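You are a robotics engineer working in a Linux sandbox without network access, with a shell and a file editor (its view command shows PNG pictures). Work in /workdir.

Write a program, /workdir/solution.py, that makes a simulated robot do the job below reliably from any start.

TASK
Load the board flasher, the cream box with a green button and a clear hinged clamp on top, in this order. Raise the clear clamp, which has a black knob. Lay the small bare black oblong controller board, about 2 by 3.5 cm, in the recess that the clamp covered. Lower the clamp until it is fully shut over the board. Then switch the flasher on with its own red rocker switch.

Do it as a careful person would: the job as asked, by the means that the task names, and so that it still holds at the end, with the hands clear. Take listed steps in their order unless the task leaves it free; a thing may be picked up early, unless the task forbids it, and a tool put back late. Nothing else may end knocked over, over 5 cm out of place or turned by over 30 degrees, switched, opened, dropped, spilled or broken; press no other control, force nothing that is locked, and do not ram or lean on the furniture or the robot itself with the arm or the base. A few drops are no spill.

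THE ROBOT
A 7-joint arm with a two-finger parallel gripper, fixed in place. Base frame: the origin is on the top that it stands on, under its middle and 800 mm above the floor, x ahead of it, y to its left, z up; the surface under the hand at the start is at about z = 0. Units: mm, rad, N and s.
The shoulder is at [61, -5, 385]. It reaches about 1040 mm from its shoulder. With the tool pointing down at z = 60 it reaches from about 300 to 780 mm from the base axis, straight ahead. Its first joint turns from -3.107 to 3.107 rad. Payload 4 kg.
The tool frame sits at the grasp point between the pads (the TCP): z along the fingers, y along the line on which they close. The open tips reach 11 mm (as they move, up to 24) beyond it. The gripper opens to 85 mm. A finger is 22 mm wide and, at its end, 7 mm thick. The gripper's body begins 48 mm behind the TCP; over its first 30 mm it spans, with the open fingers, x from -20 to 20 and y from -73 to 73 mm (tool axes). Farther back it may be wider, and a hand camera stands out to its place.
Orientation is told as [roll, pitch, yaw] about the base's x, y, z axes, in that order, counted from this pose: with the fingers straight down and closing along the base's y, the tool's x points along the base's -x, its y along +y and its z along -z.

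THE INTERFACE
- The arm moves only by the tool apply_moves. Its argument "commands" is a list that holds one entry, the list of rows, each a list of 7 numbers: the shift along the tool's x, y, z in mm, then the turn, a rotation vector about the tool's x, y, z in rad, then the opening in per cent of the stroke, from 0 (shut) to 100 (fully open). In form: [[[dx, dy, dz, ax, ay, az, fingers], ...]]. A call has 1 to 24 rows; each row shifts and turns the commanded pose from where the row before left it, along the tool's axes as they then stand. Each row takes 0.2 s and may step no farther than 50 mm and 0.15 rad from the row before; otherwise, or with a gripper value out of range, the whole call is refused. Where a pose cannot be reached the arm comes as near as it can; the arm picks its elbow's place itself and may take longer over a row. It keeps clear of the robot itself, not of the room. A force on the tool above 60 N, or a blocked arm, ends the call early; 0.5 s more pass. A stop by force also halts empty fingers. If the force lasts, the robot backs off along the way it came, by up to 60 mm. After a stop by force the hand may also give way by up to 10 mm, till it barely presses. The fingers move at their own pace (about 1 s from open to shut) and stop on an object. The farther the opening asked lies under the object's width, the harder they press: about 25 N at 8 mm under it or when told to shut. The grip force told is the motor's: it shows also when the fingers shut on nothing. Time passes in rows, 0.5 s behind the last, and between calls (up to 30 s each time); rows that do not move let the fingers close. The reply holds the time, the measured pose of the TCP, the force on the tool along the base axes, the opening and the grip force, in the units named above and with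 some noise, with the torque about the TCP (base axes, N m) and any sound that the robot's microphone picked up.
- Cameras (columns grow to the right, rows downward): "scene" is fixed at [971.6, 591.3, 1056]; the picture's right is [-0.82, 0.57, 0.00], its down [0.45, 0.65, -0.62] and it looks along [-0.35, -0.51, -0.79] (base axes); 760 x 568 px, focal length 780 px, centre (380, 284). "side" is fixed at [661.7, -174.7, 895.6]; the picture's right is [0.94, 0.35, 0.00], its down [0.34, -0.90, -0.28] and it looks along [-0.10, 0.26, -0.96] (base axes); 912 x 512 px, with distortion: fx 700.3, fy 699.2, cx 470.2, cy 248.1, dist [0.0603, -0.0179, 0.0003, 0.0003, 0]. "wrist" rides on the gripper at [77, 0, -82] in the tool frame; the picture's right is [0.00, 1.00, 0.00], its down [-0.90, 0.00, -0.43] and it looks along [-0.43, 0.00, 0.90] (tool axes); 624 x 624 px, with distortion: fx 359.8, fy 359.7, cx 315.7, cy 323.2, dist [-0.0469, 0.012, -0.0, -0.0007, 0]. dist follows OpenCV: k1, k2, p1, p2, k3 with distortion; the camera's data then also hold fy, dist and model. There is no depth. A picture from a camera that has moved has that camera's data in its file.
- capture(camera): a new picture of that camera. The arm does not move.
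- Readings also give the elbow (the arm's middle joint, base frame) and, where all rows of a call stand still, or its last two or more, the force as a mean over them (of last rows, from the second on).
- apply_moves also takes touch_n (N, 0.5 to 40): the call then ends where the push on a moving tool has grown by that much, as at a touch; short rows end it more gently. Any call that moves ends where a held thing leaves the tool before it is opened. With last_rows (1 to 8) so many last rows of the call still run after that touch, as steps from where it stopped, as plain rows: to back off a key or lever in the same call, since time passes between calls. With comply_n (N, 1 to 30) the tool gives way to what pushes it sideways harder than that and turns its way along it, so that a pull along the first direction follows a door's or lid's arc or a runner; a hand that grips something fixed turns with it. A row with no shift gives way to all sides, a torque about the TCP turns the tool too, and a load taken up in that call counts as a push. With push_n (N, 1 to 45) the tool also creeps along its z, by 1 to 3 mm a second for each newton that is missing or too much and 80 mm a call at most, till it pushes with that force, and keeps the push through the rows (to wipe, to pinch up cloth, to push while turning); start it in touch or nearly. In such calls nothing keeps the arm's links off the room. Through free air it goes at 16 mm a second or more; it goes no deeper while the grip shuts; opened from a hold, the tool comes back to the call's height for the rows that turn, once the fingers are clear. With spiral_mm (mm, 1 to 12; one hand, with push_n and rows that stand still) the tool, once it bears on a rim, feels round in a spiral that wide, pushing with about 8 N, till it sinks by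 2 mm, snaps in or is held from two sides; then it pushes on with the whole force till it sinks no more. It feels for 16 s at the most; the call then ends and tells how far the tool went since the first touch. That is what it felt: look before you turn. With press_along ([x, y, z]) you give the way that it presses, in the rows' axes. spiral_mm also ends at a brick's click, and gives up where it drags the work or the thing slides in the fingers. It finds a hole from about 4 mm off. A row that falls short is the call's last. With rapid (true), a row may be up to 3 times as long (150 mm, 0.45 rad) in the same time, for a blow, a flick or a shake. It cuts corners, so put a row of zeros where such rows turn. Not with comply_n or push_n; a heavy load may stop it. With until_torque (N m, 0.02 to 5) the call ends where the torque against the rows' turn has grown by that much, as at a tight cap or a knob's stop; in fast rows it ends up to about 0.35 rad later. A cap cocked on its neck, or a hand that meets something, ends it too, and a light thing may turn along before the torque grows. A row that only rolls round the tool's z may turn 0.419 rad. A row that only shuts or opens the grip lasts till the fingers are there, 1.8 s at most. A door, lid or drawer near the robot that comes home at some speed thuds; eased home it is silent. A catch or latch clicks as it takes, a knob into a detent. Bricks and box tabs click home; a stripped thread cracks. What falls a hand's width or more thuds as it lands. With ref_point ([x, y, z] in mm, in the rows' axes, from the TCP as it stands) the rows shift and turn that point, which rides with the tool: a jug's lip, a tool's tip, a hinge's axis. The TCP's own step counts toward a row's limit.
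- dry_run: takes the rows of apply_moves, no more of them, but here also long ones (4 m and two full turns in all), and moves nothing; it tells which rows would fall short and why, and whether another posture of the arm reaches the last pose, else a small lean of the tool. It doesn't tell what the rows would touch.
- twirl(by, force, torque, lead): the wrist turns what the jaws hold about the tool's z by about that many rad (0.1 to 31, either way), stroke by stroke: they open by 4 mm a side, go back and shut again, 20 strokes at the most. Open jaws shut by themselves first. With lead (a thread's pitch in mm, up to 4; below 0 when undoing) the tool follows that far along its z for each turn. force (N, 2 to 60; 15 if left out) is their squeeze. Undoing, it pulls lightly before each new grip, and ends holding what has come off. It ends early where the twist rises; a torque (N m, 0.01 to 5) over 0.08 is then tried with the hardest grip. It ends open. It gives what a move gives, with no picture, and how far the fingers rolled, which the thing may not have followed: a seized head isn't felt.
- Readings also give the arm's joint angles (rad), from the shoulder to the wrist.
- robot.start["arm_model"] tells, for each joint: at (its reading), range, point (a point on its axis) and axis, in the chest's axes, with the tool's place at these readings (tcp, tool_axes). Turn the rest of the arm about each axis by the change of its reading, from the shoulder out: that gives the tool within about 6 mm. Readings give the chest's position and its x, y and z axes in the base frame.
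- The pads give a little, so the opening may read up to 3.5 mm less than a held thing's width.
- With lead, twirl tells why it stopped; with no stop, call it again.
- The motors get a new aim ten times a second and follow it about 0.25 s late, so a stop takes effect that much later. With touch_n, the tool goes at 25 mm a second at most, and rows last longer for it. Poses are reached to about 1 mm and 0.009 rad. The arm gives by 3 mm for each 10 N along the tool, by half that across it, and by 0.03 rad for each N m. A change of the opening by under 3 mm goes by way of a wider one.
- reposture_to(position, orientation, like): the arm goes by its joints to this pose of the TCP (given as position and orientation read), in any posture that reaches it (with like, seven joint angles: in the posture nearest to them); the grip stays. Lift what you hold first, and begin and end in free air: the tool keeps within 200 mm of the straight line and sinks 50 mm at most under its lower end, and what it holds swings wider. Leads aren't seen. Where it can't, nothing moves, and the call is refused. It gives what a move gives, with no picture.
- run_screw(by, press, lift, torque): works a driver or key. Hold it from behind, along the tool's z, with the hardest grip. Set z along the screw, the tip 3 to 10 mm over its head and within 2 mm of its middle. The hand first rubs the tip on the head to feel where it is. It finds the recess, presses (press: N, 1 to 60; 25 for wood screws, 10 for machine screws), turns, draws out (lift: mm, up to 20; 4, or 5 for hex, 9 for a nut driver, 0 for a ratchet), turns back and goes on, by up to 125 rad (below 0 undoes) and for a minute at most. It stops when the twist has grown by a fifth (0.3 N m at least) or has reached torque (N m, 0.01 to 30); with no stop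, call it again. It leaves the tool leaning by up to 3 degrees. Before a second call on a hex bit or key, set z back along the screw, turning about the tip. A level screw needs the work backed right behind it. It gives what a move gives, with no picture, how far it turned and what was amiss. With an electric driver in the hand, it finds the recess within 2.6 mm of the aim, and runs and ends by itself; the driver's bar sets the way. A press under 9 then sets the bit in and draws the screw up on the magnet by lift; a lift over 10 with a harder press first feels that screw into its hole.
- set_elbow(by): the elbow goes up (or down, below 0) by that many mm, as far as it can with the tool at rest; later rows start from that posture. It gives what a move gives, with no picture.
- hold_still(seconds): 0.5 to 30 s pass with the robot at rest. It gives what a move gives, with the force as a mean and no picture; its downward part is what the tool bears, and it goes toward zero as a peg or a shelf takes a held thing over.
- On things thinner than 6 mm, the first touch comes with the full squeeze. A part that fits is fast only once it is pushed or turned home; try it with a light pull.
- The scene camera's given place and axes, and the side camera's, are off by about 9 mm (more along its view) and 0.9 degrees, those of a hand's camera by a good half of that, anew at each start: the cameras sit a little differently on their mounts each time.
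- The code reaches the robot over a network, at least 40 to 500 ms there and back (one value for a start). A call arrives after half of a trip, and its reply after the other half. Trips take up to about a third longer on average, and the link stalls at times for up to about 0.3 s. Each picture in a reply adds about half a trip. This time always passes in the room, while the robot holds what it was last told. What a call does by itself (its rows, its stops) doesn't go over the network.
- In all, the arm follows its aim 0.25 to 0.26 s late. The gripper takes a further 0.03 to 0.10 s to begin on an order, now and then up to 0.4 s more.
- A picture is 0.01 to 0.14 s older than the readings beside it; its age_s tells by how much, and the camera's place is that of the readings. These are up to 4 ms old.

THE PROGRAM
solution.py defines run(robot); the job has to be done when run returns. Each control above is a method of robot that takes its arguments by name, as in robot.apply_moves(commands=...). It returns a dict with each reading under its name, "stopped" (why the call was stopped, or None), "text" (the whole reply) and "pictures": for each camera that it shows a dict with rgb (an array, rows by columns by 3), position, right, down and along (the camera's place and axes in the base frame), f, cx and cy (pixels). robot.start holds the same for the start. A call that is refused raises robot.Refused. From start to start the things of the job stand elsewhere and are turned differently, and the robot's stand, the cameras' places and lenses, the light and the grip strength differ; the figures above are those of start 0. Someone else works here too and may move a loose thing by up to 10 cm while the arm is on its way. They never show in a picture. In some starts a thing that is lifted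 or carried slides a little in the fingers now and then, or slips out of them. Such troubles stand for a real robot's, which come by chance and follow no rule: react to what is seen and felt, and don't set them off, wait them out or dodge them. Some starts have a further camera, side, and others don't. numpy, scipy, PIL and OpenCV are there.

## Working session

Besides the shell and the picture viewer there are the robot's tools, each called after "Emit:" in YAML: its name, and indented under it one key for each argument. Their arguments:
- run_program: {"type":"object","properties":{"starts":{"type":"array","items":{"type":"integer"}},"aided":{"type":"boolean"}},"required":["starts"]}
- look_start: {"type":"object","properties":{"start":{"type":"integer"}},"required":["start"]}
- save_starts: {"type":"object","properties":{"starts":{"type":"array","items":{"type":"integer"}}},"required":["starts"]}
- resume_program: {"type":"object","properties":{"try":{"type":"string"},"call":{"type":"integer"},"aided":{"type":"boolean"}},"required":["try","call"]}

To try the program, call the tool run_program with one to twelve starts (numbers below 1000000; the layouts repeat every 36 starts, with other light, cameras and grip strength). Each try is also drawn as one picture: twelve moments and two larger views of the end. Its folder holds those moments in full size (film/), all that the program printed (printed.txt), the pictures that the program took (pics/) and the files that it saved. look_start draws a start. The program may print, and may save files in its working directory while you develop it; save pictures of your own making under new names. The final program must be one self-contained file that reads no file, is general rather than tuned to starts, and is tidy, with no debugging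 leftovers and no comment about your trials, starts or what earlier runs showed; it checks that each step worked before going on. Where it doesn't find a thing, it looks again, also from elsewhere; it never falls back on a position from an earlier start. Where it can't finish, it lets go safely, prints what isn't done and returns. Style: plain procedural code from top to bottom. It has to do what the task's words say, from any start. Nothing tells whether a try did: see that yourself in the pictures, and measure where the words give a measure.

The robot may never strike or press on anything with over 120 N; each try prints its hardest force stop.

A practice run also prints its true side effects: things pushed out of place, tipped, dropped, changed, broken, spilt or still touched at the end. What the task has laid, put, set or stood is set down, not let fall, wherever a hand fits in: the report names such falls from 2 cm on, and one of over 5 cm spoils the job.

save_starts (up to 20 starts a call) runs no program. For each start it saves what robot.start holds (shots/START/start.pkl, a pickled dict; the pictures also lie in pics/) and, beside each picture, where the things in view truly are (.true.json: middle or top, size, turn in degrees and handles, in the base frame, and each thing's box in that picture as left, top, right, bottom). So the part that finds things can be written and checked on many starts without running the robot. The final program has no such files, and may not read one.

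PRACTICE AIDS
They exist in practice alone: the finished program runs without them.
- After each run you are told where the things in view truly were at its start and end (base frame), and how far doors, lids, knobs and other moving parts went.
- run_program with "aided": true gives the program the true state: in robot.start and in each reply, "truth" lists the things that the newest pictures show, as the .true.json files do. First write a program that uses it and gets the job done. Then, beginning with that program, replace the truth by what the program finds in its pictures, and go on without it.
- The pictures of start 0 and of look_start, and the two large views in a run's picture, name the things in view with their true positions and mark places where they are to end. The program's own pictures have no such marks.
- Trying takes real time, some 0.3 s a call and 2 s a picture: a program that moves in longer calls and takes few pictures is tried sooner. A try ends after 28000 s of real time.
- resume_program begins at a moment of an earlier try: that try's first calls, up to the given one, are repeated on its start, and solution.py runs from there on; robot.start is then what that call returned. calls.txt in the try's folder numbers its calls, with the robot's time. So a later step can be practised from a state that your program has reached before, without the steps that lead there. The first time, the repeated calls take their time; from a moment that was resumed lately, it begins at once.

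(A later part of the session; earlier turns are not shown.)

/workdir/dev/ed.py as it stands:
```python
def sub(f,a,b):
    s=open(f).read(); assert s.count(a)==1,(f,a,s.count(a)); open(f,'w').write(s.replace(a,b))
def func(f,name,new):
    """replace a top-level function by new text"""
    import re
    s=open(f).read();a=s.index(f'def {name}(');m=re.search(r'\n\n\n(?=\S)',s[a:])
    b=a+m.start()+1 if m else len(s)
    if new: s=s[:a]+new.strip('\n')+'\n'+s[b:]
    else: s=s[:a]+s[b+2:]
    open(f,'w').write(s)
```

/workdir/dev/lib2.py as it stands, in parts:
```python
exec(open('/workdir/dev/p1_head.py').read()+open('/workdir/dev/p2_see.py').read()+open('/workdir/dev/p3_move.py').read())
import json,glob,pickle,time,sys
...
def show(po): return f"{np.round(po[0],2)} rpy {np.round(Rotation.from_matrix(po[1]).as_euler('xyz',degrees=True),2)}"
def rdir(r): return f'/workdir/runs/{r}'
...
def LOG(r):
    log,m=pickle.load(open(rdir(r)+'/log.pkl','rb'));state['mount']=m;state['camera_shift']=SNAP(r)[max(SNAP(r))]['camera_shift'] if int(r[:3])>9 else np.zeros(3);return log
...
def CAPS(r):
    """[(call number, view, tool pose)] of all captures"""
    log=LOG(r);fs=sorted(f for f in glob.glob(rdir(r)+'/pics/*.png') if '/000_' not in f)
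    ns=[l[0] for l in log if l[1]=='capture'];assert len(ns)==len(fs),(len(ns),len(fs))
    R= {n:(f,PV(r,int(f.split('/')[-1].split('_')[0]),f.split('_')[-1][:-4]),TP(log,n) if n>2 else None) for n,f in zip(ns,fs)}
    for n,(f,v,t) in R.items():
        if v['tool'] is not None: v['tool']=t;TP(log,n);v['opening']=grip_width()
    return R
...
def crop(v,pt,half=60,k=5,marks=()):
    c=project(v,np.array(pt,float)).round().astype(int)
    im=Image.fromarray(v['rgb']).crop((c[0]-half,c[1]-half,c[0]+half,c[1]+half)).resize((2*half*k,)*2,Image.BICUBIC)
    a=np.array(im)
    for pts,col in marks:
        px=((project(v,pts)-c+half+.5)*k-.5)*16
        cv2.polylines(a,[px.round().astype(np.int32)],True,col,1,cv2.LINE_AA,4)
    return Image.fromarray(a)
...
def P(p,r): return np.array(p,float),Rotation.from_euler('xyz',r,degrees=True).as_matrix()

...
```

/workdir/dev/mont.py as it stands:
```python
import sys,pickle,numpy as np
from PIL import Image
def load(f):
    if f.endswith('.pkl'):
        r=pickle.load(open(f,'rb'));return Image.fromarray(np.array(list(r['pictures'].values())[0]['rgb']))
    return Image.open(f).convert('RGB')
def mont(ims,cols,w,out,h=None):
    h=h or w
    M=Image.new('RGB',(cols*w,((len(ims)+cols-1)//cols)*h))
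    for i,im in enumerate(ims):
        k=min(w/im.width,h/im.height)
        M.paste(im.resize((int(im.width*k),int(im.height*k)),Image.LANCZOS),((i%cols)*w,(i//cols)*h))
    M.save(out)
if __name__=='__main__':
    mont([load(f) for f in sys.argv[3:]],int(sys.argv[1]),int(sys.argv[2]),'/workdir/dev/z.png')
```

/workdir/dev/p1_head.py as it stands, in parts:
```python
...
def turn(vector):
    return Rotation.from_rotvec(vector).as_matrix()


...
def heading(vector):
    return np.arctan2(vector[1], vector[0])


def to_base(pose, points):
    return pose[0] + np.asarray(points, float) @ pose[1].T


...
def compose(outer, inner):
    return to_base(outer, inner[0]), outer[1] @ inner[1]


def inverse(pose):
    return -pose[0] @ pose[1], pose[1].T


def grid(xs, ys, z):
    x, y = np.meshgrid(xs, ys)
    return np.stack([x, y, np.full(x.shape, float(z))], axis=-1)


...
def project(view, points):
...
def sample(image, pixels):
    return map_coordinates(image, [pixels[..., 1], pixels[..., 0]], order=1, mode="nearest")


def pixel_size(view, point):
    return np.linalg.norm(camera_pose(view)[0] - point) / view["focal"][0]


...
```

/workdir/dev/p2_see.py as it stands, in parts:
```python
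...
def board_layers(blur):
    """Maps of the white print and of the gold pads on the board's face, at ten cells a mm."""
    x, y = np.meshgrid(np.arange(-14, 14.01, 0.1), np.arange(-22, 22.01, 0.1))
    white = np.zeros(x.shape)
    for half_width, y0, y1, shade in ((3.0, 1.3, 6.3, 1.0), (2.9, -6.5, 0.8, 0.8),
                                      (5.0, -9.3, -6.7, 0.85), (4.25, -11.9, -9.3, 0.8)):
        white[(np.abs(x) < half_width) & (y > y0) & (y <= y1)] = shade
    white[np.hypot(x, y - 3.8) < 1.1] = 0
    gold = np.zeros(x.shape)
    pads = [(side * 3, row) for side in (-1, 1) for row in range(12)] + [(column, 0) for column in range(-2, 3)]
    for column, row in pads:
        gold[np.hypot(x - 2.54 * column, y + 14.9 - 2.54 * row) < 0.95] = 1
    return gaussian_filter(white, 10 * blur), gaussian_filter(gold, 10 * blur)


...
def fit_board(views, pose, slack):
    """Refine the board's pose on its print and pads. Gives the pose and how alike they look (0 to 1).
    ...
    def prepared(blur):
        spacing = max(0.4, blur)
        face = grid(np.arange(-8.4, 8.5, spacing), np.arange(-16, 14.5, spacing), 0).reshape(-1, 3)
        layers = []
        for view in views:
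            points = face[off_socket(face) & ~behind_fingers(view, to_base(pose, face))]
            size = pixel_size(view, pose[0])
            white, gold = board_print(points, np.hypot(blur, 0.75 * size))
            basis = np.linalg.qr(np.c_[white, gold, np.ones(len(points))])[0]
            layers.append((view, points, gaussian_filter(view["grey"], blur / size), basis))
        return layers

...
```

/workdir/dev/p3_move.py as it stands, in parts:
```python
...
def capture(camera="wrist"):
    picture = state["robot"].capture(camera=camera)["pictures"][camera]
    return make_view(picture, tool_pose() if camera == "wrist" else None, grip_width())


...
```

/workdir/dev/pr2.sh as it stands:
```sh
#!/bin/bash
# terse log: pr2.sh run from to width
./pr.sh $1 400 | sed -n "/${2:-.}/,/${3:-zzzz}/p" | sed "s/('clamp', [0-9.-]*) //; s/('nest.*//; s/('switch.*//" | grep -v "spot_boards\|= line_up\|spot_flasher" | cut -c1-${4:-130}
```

```bash
cd /workdir/dev && ./pr2.sh 013_start17 '>> seat_board' zzz 140 | grep -v "^>>\|^!! \(board\|pick\|lay\)\|seat_pitch" | head -64; cat > t15.py <<'E'
from lib2 import *
C=CAPS('013_start17');log=LOG('013_start17')
ims=[]
for n,(f,v,t) in C.items():
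    if n>30 and v['tool'] is not None and v['opening']<10: ims.append(crop(v,to_base(t,[10,0,23]),110,2));print(n)
mont(ims[:6],3,440,'z.png')
E
python3 t15.py
```

```text
 #28 capture ('board', 118.0, 3, [454.0, 21.0, 8.0], [5.0, 11.0]) 
 #29 capture ('board', 118.0, 3, [454.0, 21.0, 8.0], [5.0, 11.0]) 
 #30 t71.2 [467.1, 7.4, 191.0] [0.0, 0.204, -3.107] F[-0.17, 0.14, 0.1] w85.2 
 #31 capture ('board', 118.0, 3, [454.0, 21.0, 8.0], [5.0, 11.0]) 
 = fit_board ([453.95 21.52 7.33] rpy [ -3.3 0.9 118.7] 0.882)
 #32 t83.5 [445.3, 17.1, 66.8] [0.017, 0.209, -2.636] F[0.04, 0.01, -0.68] w13.7 
 #33 capture ('board', 118.0, 3, [454.0, 21.0, 8.0], [5.0, 11.0]) 
 = fit_board ([453.68 21.29 5.72] rpy [ -1.2 2.3 118.9] 0.834)
 #34 t87.0 [445.1, 17.4, 36.1] [0.04, 0.175, -2.63] F[-0.11, -0.05, -0.24] w13.7 
 #35 t88.7 [445.4, 17.6, 32.3] [0.04, 0.175, -2.63] F[-0.1, -0.2, 0.2] w13.7 TOUCH
 #36 t90.4 [445.4, 17.6, 32.4] [0.04, 0.175, -2.63] F[-0.28, -0.06, 0.49] w8.9 
 #37 t91.6 [444.9, 18.8, 57.5] [0.04, 0.175, -2.63] F[-0.4, 0.3, -0.4] w8.9 
 #38 capture ('board', 119.0, 3, [453.0, 22.0, 33.0], [30.0, 36.0]) 
 = fit_board ([454.04 22.73 33.12] rpy [ -4.3 -1.4 118.2] 0.606)
 = board_in_hand [ 5.5 0.02 25.75] rpy [-174.2 3.5 -88.6]
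 #39 t96.5 [796.7, 119.2, 100.3] [0.002, 0.072, 2.81] F[-0.04, 0.42, -0.03] w8.9 
 #40 capture ('board', 70.0, 3, [803.0, 117.0, 75.0], [72.0, 78.0]) 
 = fit_flasher ([804.16 116.47 -0.05] rpy [ 0. 0. 69.9] 0.931)
 = fit_flasher ([803.65 116.66 -0.06] rpy [ 0. 0. 69.5] 0.814)
 = fit_board ([809.64 114.7 74.81] rpy [-39. -0.6 68.8] 0.481)
!! seat_board the board sits askew in the fingers
 #41 t101.9 [442.8, 17.8, 38.6] [0.038, 0.169, -2.634] F[0.23, 0.27, -0.56] w8.9 
 #42 t103.2 [445.5, 17.9, 40.7] [0.038, 0.169, -2.634] F[-0.11, 0.25, -0.27] w8.9 
 #43 t105.4 [447.1, 18.8, 32.8] [0.038, 0.171, -2.634] F[-0.3, 1.0, -0.4] w8.9 TOUCH
 #44 t107.1 [447.1, 18.8, 32.8] [0.038, 0.171, -2.634] F[-0.04, 0.05, 0.13] w27.8 
 #45 t109.6 [444.6, 18.1, 174.5] [0.04, 0.174, -2.627] F[0.4, 0.6, -0.2] w27.8 
 #46 t112.6 [456.7, 20.4, 192.7] [0.0, 0.203, -3.073] F[0.2, -0.25, 0.02] w85.3 
 #47 t113.9 [457.6, 18.7, 192.8] [0.0, 0.203, -3.073] F[-0.2, -0.11, 0.09] w85.3 
 #48 capture ('board', 119.0, 3, [455.0, 22.0, 8.0], [5.0, 12.0]) 
 = fit_board ([455.57 22.48 7.59] rpy [ -2.7 0.2 118.7] 0.877)
 #49 t129.2 [446.8, 16.8, 66.5] [0.009, 0.197, -2.635] F[-0.14, 0.19, -0.92] w13.2 
 #50 capture ('board', 119.0, 3, [455.0, 22.0, 8.0], [5.0, 12.0]) 
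 = fit_board ([455.65 22.46 6.92] rpy [ -2.3 0.1 119. ] 0.826)
 #51 t132.6 [448.6, 16.8, 38.3] [0.009, 0.197, -2.635] F[-0.36, -0.1, 0.2] w13.2 
 #52 t133.8 [448.1, 16.9, 38.1] [0.0, 0.188, -2.639] F[-0.08, 0.21, -0.08] w13.2 
 #53 t135.1 [447.4, 17.7, 38.0] [0.0, 0.188, -2.637] F[0.03, 0.26, -0.33] w13.2 
 #54 t137.1 [445.0, 17.5, 31.7] [0.0, 0.188, -2.637] F[-0.1, 0.4, 0.9] w13.2 TOUCH
 #55 t143.2 [445.8, 17.7, 32.2] [0.0, 0.188, -2.63] F[-0.35, 0.11, 1.14] w8.8 
 #56 t144.4 [445.6, 16.9, 56.5] [0.0, 0.188, -2.63] F[0.2, 0.5, 0.2] w8.8 
 #57 capture ('board', 118.0, 5, [455.0, 22.0, 33.0], [29.0, 36.0]) 
 = fit_board ([456.23 22.52 32.39] rpy [ -4.6 -0.7 118.1] 0.661)
 = board_in_hand [ 7.3 0.31 25.93] rpy [-173.9 0.5 -88.6]
 #58 t149.4 [794.5, 122.1, 101.4] [0.004, 0.075, 2.813] F[0.18, 0.29, 0.06] w8.8 
 #59 t150.7 [794.0, 121.2, 101.1] [-0.002, 0.072, 2.805] F[0.07, 0.27, -0.23] w8.8 
 #60 capture ('board', 71.0, 4, [802.0, 118.0, 76.0], [72.0, 79.0]) 
 = fit_flasher ([803.97 116.68 -0.05] rpy [ 0. 0. 69.9] 0.920)
 = fit_flasher ([803.47 116.79 -0.06] rpy [ 0. 0. 69.6] 0.827)
 = fit_board ([806.88 116.71 75.59] rpy [-32. -0.2 68.9] 0.480)
!! seat_board the board sits askew in the fingers
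 #61 t156.3 [446.1, 17.1, 38.2] [-0.005, 0.188, -2.639] F[0.23, 0.13, -0.44] w8.8 
 #62 t158.4 [445.1, 17.4, 32.1] [-0.005, 0.19, -2.639] F[0.6, 0.4, 1.4] w8.8 TOUCH
 #63 t160.1 [445.1, 17.5, 32.1] [-0.005, 0.19, -2.639] F[-0.1, -0.13, 0.01] w28.0 
 #64 t162.6 [447.2, 16.6, 175.3] [-0.005, 0.19, -2.639] F[0.2, -0.4, 0.4] w28.0 
 #65 t165.6 [457.1, 17.8, 192.5] [-0.003, 0.202, -3.077] F[-0.17, -0.04, 0.52] w84.9 
 #66 capture ('board', 119.0, 3, [455.0, 23.0, 8.0], [5.0, 12.0]) 
 = fit_board ([455.21 23.05 7.85] rpy [ -3.2 1.3 119. ] 0.873)
 #67 t180.5 [446.4, 18.8, 65.1] [0.028, 0.206, -2.627] F[0.47, -0.05, -0.58] w13.2 
 #68 capture ('board', 119.0, 3, [455.0, 23.0, 8.0], [5.0, 12.0]) 
 = fit_board ([455.23 23.07 7.04] rpy [ -2.2 0.2 118.9] 0.823)
 #69 t183.6 [447.1, 19.5, 37.5] [0.007, 0.187, -2.63] F[0.52, 0.08, 0.1] w13.2 
 #70 t184.8 [446.6, 18.1, 38.5] [0.007, 0.187, -2.641] F[-0.2, 0.01, 0.04] w13.7 
 #71 t186.7 [447.8, 18.4, 32.3] [0.007, 0.187, -2.639] F[0.3, 0.4, 0.9] w13.7 TOUCH
 #72 t188.2 [447.7, 18.4, 32.4] [0.007, 0.187, -2.64] F[-0.09, 0.35, 0.26] w8.7 
 #73 t189.4 [446.9, 17.9, 57.4] [0.007, 0.187, -2.639] F[-0.6, -0.1, -0.9] w8.7 
38
40
57
60
74
76
90
93
```

View /workdir/dev/z.png

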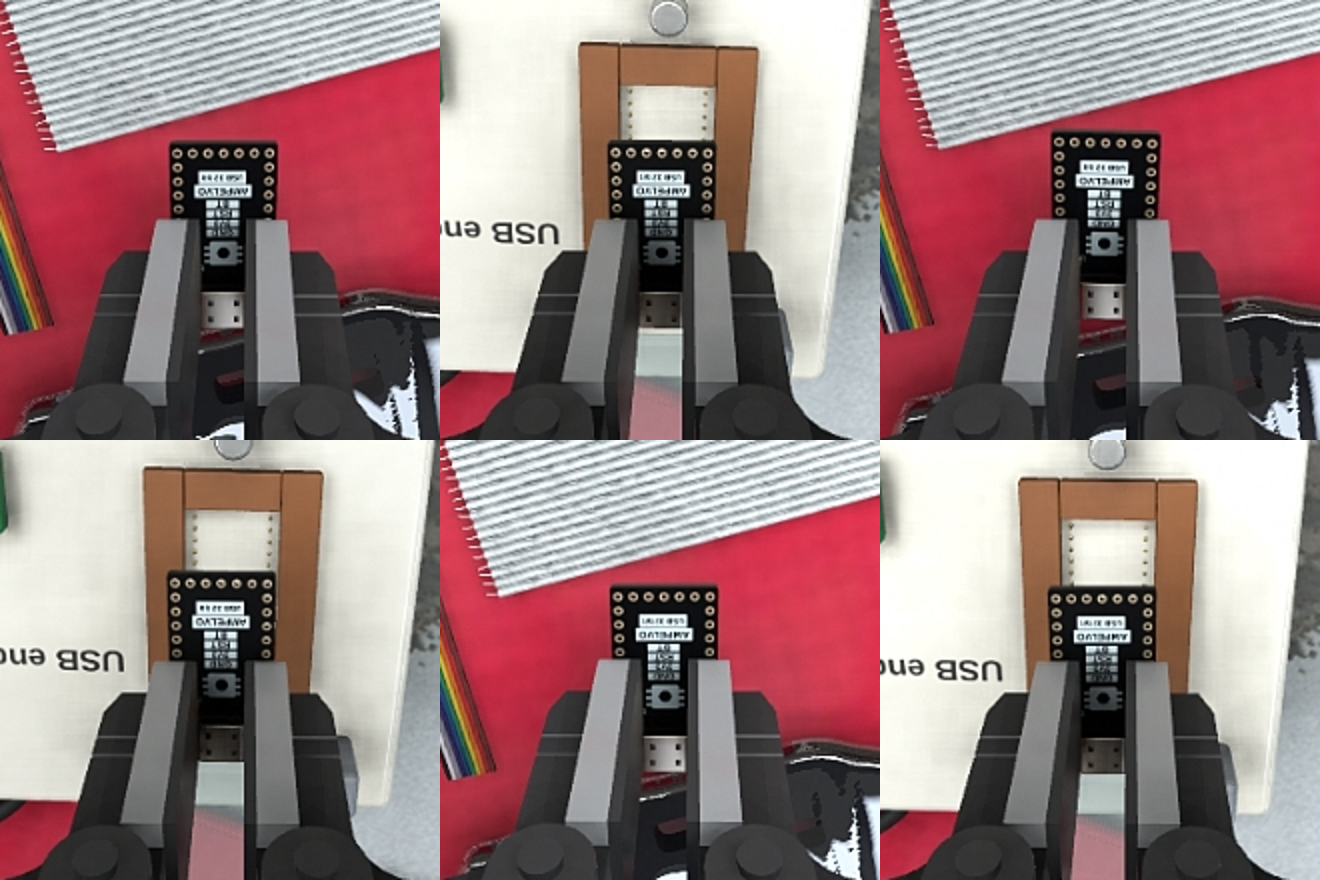

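```bash
cd /workdir/dev && ./pr2.sh 013_start17 '#93 ' zzz 140 | grep -v "^>>\|^!! \(board\|pick\|lay\)\|seat_pitch" | head -12; python3 - <<'E'
from ed import *
sub('p2_see.py','''            basis = np.linalg.qr(np.c_[white, gold, np.ones(len(points))])[0]
''','''            lights = np.exp(-((points[:, 1:2] - [-16, -8, 0, 8]) / 8) ** 2)
            basis = np.linalg.qr(np.c_[white[:, None] * lights, gold[:, None] * lights[:, ::3], lights])[0]
''')
sub('p2_see.py','''        gold[np.hypot(x - 2.54 * column, y + 14.9 - 2.54 * row) < 0.95] = 1
''','''        distance = np.hypot(x - 2.54 * column, y + 14.9 - 2.54 * row)
        gold[distance < 0.95] = np.where(distance[distance < 0.95] < 0.45, 0.3, 1)
''')
E
cat > t17.py <<'E'
from lib2 import *
import re
sl=eval(sys.argv[1])
for r in ('013_start17','013_start25','012_start25','013_start1','013_start30','013_start4','013_start11','012_start3'):
    C=CAPS(r);log=LOG(r);txt=open(rdir(r)+'/log.txt').read()
    held=None
    for n,(f,v,t) in C.items():
        if v['tool'] is None or not 6<v['opening']<11: continue
        m=re.search(rf'#{n} capture.*?\n(?:.*\n){{0,4}}? = board_in_hand \[(.*?)\] rpy \[(.*?)\]',txt)
        if m: held=P(np.array(m[1].split(),float),np.array(m[2].split(),float))
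        tr=[x for x in [l for l in log if l[0]==n][0][3]['truth'] if x['name']=='controller board']
        if held is None or not tr: continue
        g=compose(held,(np.array([0.3,1.0,0]),turn([0.03,0.02,0.02])))
        b,l=fit_board([v],compose(t,g),sl);h=compose(inverse(t),b)
        print(r,n,show(h),'%.2f'%l,'| tilt %.1f'%np.degrees(np.arccos(b[1][2,2])),tr[0]['tilt'],'dyaw %.1f'%(np.degrees(heading(b[1][:,0]))-tr[0]['yaw']),np.round(to_base(b,[0,0.5,0.7])-tr[0]['centre'],1))
E
python3 t17.py "(0.05,0.03)"
```

```text
 #93 capture ('board', 69.0, 4, [802.0, 117.0, 76.0], [73.0, 80.0]) 
 = fit_flasher ([804.21 116.73 -0.05] rpy [ 0. 0. 69.9] 0.886)
 = fit_flasher ([803.7 116.86 -0.06] rpy [ 0. 0. 69.4] 0.819)
 = fit_board ([805.33 116.15 76.36] rpy [-15.5 1.7 67.5] 0.306)
!! seat_board the board sits askew in the fingers
 #94 t243.7 [560.9, 53.0, 174.4] [-0.007, 0.159, -2.913] F[0.7, -1.3, -0.3] w0.0 stopped in row 11: the held thing left the tool
 #95 t245.4 [562.3, 53.7, 174.6] [-0.009, 0.159, -2.913] F[0.1, 0.12, 0.05] w28.1 
 #96 t246.4 [562.3, 53.7, 174.5] [-0.009, 0.159, -2.913] F[-0.5, 0.6, 0.4] w28.1 
 #97 t248.9 [573.7, 55.1, 192.4] [-0.005, 0.197, -3.03] F[-0.06, -0.16, 0.2] w84.7 
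 #98 capture ('board', 179.0, 173, [614.0, -25.0, 1.0], [-3.0, 6.0]) 
 = fit_board ([613.99 -26.16 2.74] rpy [ 6.3 0.7 -1.2] 0.885)
 #99 t265.9 [616.9, -21.0, 62.1] [0.009, 0.035, 1.548] F[0.04, -0.37, -0.88] w14.0 
013_start17 38 [ 5.38 -0.02 25.76] rpy [-173.44    3.19  -88.62] 0.80 | tilt 3.7 3 dyaw -0.9 [0.4 0.4 0.8]
013_start17 40 [ 5.37 -0.08 25.76] rpy [-172.92    2.31  -88.64] 0.80 | tilt 3.7 3 dyaw -0.2 [0.1 0.  0.7]
013_start17 57 [ 7.23  0.31 25.95] rpy [-173.66   -0.29  -88.98] 0.80 | tilt 4.4 5 dyaw 0.3 [0.7 0.2 0. ]
013_start17 60 [ 7.   -0.   25.93] rpy [-172.32   -0.34  -89.76] 0.79 | tilt 3.6 4 dyaw -0.5 [-0.1  0.5  0.5]
013_start17 74 [ 4.72  0.53 25.61] rpy [-172.74    0.96  -89.67] 0.80 | tilt 3.5 4 dyaw -0.4 [0.  0.5 0.8]
013_start17 76 [ 4.44  0.11 25.57] rpy [-172.36    0.61  -89.89] 0.82 | tilt 3.1 2 dyaw -0.1 [ 0.7 -0.4  0.6]
013_start17 90 [ 5.43 -0.18 25.73] rpy [-171.29   -0.71  -90.52] 0.81 | tilt 3.9 4 dyaw 0.6 [0.1 0.4 1. ]
013_start17 93 [ 5.65 -0.24 25.78] rpy [-171.33   -0.61  -90.44] 0.81 | tilt 3.9 4 dyaw 0.3 [0.5 0.2 1.2]
013_start25 39 [ 4.73  0.15 29.69] rpy [-154.26   -9.4   -94.44] 0.81 | tilt 11.9 3 dyaw 0.3 [-0.5 -0.5  1.3]
013_start25 41 [ 4.28 -0.17 29.58] rpy [-154.67   -9.63  -94.49] 0.78 | tilt 7.2 11 dyaw 0.8 [ 0.4 -0.   0.3]
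013_start25 43 [ 4.33 -0.14 29.61] rpy [-154.75  -10.18  -94.77] 0.79 | tilt 7.1 11 dyaw 0.9 [0.2 0.3 0.4]
013_start25 62 [ 4.36 -0.05 29.61] rpy [-154.45  -10.66  -95.14] 0.79 | tilt 7.3 11 dyaw 1.8 [-0.1  0.4  1.2]
012_start25 40 [ 4.38  0.27 29.43] rpy [-159.96   -1.06  -89.64] 0.81 | tilt 1.7 0 dyaw 0.2 [ 0.3 -0.4  0.5]
012_start25 42 [ 4.21  0.36 29.38] rpy [-159.62   -0.38  -89.37] 0.79 | tilt 10.9 11 dyaw 0.4 [ 0.4 -0.2 -0.4]
012_start25 44 [ 4.05  0.03 29.32] rpy [-160.35   -1.87  -90.13] 0.80 | tilt 8.8 11 dyaw 0.2 [ 0.1  0.5 -0.2]
012_start25 118 [ 4.    0.41 29.05] rpy [-160.65    1.21  -87.79] 0.78 | tilt 12.5 11 dyaw 0.2 [ 0.2 -0.1  0. ]
012_start25 120 [ 4.15  0.35 29.1 ] rpy [-160.39    2.35  -87.25] 0.78 | tilt 12.0 10 dyaw -0.7 [-0.1  0.1 -0.2]
012_start25 122 [ 3.97  0.19 29.05] rpy [-160.57    3.03  -86.98] 0.79 | tilt 12.7 10 dyaw -0.7 [-0.2  0.2 -0.1]
013_start1 42 [19.99 -0.3  19.54] rpy [157.14  -0.89 -90.88] 0.89 | tilt 1.1 1 dyaw 0.2 [-0.3 -0.1  1.1]
013_start1 46 [19.8  -0.61 19.66] rpy [157.17  -0.88 -90.87] 0.90 | tilt 11.7 12 dyaw -0.2 [-0.5 -0.3  0.5]
013_start1 48 [19.53 -0.4  19.78] rpy [157.35  -0.82 -90.96] 0.90 | tilt 12.4 13 dyaw 0.7 [-0.3 -0.   0.5]
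013_start1 57 [20.1  -0.45 19.56] rpy [156.33  -0.53 -90.99] 0.89 | tilt 11.8 12 dyaw 0.4 [-0.5 -0.4  1.1]
013_start30 40 [19.4   0.41 19.69] rpy [155.67   0.79 -89.31] 0.86 | tilt 6.2 6 dyaw 0.3 [-0.3 -0.6  1.3]
013_start30 43 [18.25 -0.04 20.21] rpy [162.99   1.13 -89.3 ] 0.79 | tilt 15.1 9 dyaw -0.1 [ 0.  -0.2  1.2]
013_start30 45 [19.31  0.23 19.88] rpy [156.     0.79 -89.36] 0.88 | tilt 8.7 9 dyaw 0.1 [-0.2  0.5  0.4]
013_start30 61 [19.68 -0.1  19.73] rpy [155.66   0.52 -89.36] 0.86 | tilt 6.7 7 dyaw 0.5 [-0.4  0.2  0.6]
013_start4 40 [21.35  0.21 22.54] rpy [174.52  -0.98 -90.81] 0.83 | tilt 1.1 0 dyaw -0.3 [ 0.3 -0.4  0.5]
013_start4 43 [21.06  0.07 22.6 ] rpy [174.37  -1.18 -90.81] 0.84 | tilt 4.7 6 dyaw -0.1 [-0.6 -0.4  1.3]
013_start4 45 [20.76  0.08 22.65] rpy [174.84  -1.34 -90.84] 0.85 | tilt 5.1 6 dyaw -0.1 [-0.2 -0.1  1.1]
013_start4 52 [20.81  0.25 22.65] rpy [173.95  -0.89 -90.87] 0.84 | tilt 2.9 4 dyaw -0.1 [ 0.1 -0.1  0.2]
013_start11 43 [20.69 -0.1  22.57] rpy [173.99  -1.06 -90.63] 0.80 | tilt 2.8 3 dyaw 0.1 [ 0.6 -0.1  0.6]
013_start11 46 [20.7  -0.47 22.59] rpy [174.09  -1.03 -90.65] 0.81 | tilt 4.6 5 dyaw -0.4 [0.6 0.3 0.8]
013_start11 48 [20.88 -0.22 22.61] rpy [173.8   -1.26 -90.59] 0.81 | tilt 3.9 5 dyaw 0.6 [0.7 0.1 1. ]
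013_start11 72 [19.91 -0.4  22.66] rpy [170.4   -0.34 -90.16] 0.81 | tilt 0.5 1 dyaw -0.4 [ 0.8  0.6 -0.1]
012_start3 42 [19.98  0.12 23.13] rpy [177.73  -0.72 -89.21] 0.88 | tilt 1.3 0 dyaw 0.3 [-0.5  0.   1.1]
012_start3 45 [19.8   0.06 23.16] rpy [177.68  -0.3  -89.39] 0.89 | tilt 3.1 2 dyaw 0.1 [-0.3 -0.4  0.5]
012_start3 47 [19.48  0.5  23.17] rpy [178.13  -0.33 -89.43] 0.89 | tilt 2.6 2 dyaw -0.4 [-0.7  0.1  0.7]
```

```bash
cd /workdir/dev && cat > t18.py <<'E'
from lib2 import *
import re
ims=[];out=[]
for d in sorted(glob.glob('/workdir/runs/01[023]_*')):
    r=d.split('/')[-1];C=CAPS(r);log=LOG(r);txt=open(rdir(r)+'/log.txt').read();k=0
    for n,(f,v,t) in C.items():
        if v['tool'] is None or v['opening']<11: continue
        m=re.search(rf'#{n} capture.*?\n(?: = spot.*\n){{1,3}} = fit_board \(\[(.*?)\] rpy \[(.*?)\]',txt)
        tr=[x for x in [l for l in log if l[0]==n][0][3]['truth'] if x['name']=='controller board']
        if not m or not tr: continue
        b=P(np.array(m[1].split(),float),np.array(m[2].split(),float))
        if abs(b[0][2]-tr[0]['centre'][2])>6: continue
        g=lambda xs,ys,z:sample(v['grey'],project(v,to_base(b,grid(xs,ys,z))))
        so=np.median(g(np.arange(-3,3.1,.5),np.arange(11,16.1,.5),3));bl=np.median(g(np.array([-5.5,-5,-4.5,4.5,5,5.5]),np.arange(-5,1,.5),0));wh=np.median(g(np.arange(-3,3.1,.5),np.arange(-11,-7,.5),0))
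        out.append((tr[0]['tilt']>90,round((so-bl)/(wh-bl),2),int(so),int(bl),int(wh),r,n))
        if tr[0]['tilt']>90 and k<2: ims.append(crop(v,b[0],int(25/pixel_size(v,b[0])),8));k+=1
out.sort()
up=[o for o in out if not o[0]];print(len(up),up[:8]);print([o for o in out if o[0]])
for o in up[:3]:
    C=CAPS(o[5]);v=C[o[6]][1];tr=[x for x in [l for l in LOG(o[5]) if l[0]==o[6]][0][3]['truth'] if x['name']=='controller board'][0]
    ims.append(crop(v,tr['centre'],int(25/pixel_size(v,np.array(tr['centre']))),8))
mont(ims,4,300,'z.png')
E
python3 t18.py
```

```text
56 [(False, np.float64(0.26), 71, 18, 222, '013_start17', 48), (False, np.float64(0.27), 68, 16, 204, '012_start5', 44), (False, np.float64(0.27), 69, 18, 205, '013_start17', 66), (False, np.float64(0.28), 67, 14, 203, '013_start4', 32), (False, np.float64(0.28), 76, 20, 220, '013_start17', 82), (False, np.float64(0.29), 61, 14, 176, '013_start1', 33), (False, np.float64(0.29), 65, 14, 187, '010_start5', 32), (False, np.float64(0.29), 75, 18, 215, '013_start17', 31)]
[(True, np.float64(-0.01), 32, 36, 248, '013_start17', 112), (True, np.float64(-0.0), 24, 24, 189, '010_start5', 53), (True, np.float64(-0.0), 24, 24, 233, '013_start17', 110), (True, np.float64(-0.0), 25, 25, 236, '013_start17', 98), (True, np.float64(0.0), 26, 26, 196, '010_start5', 65), (True, np.float64(-0.0), 27, 27, 197, '010_start5', 59), (True, np.float64(-0.0), 27, 27, 197, '010_start5', 71), (True, np.float64(-0.0), 28, 28, 227, '013_start17', 101)]
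```

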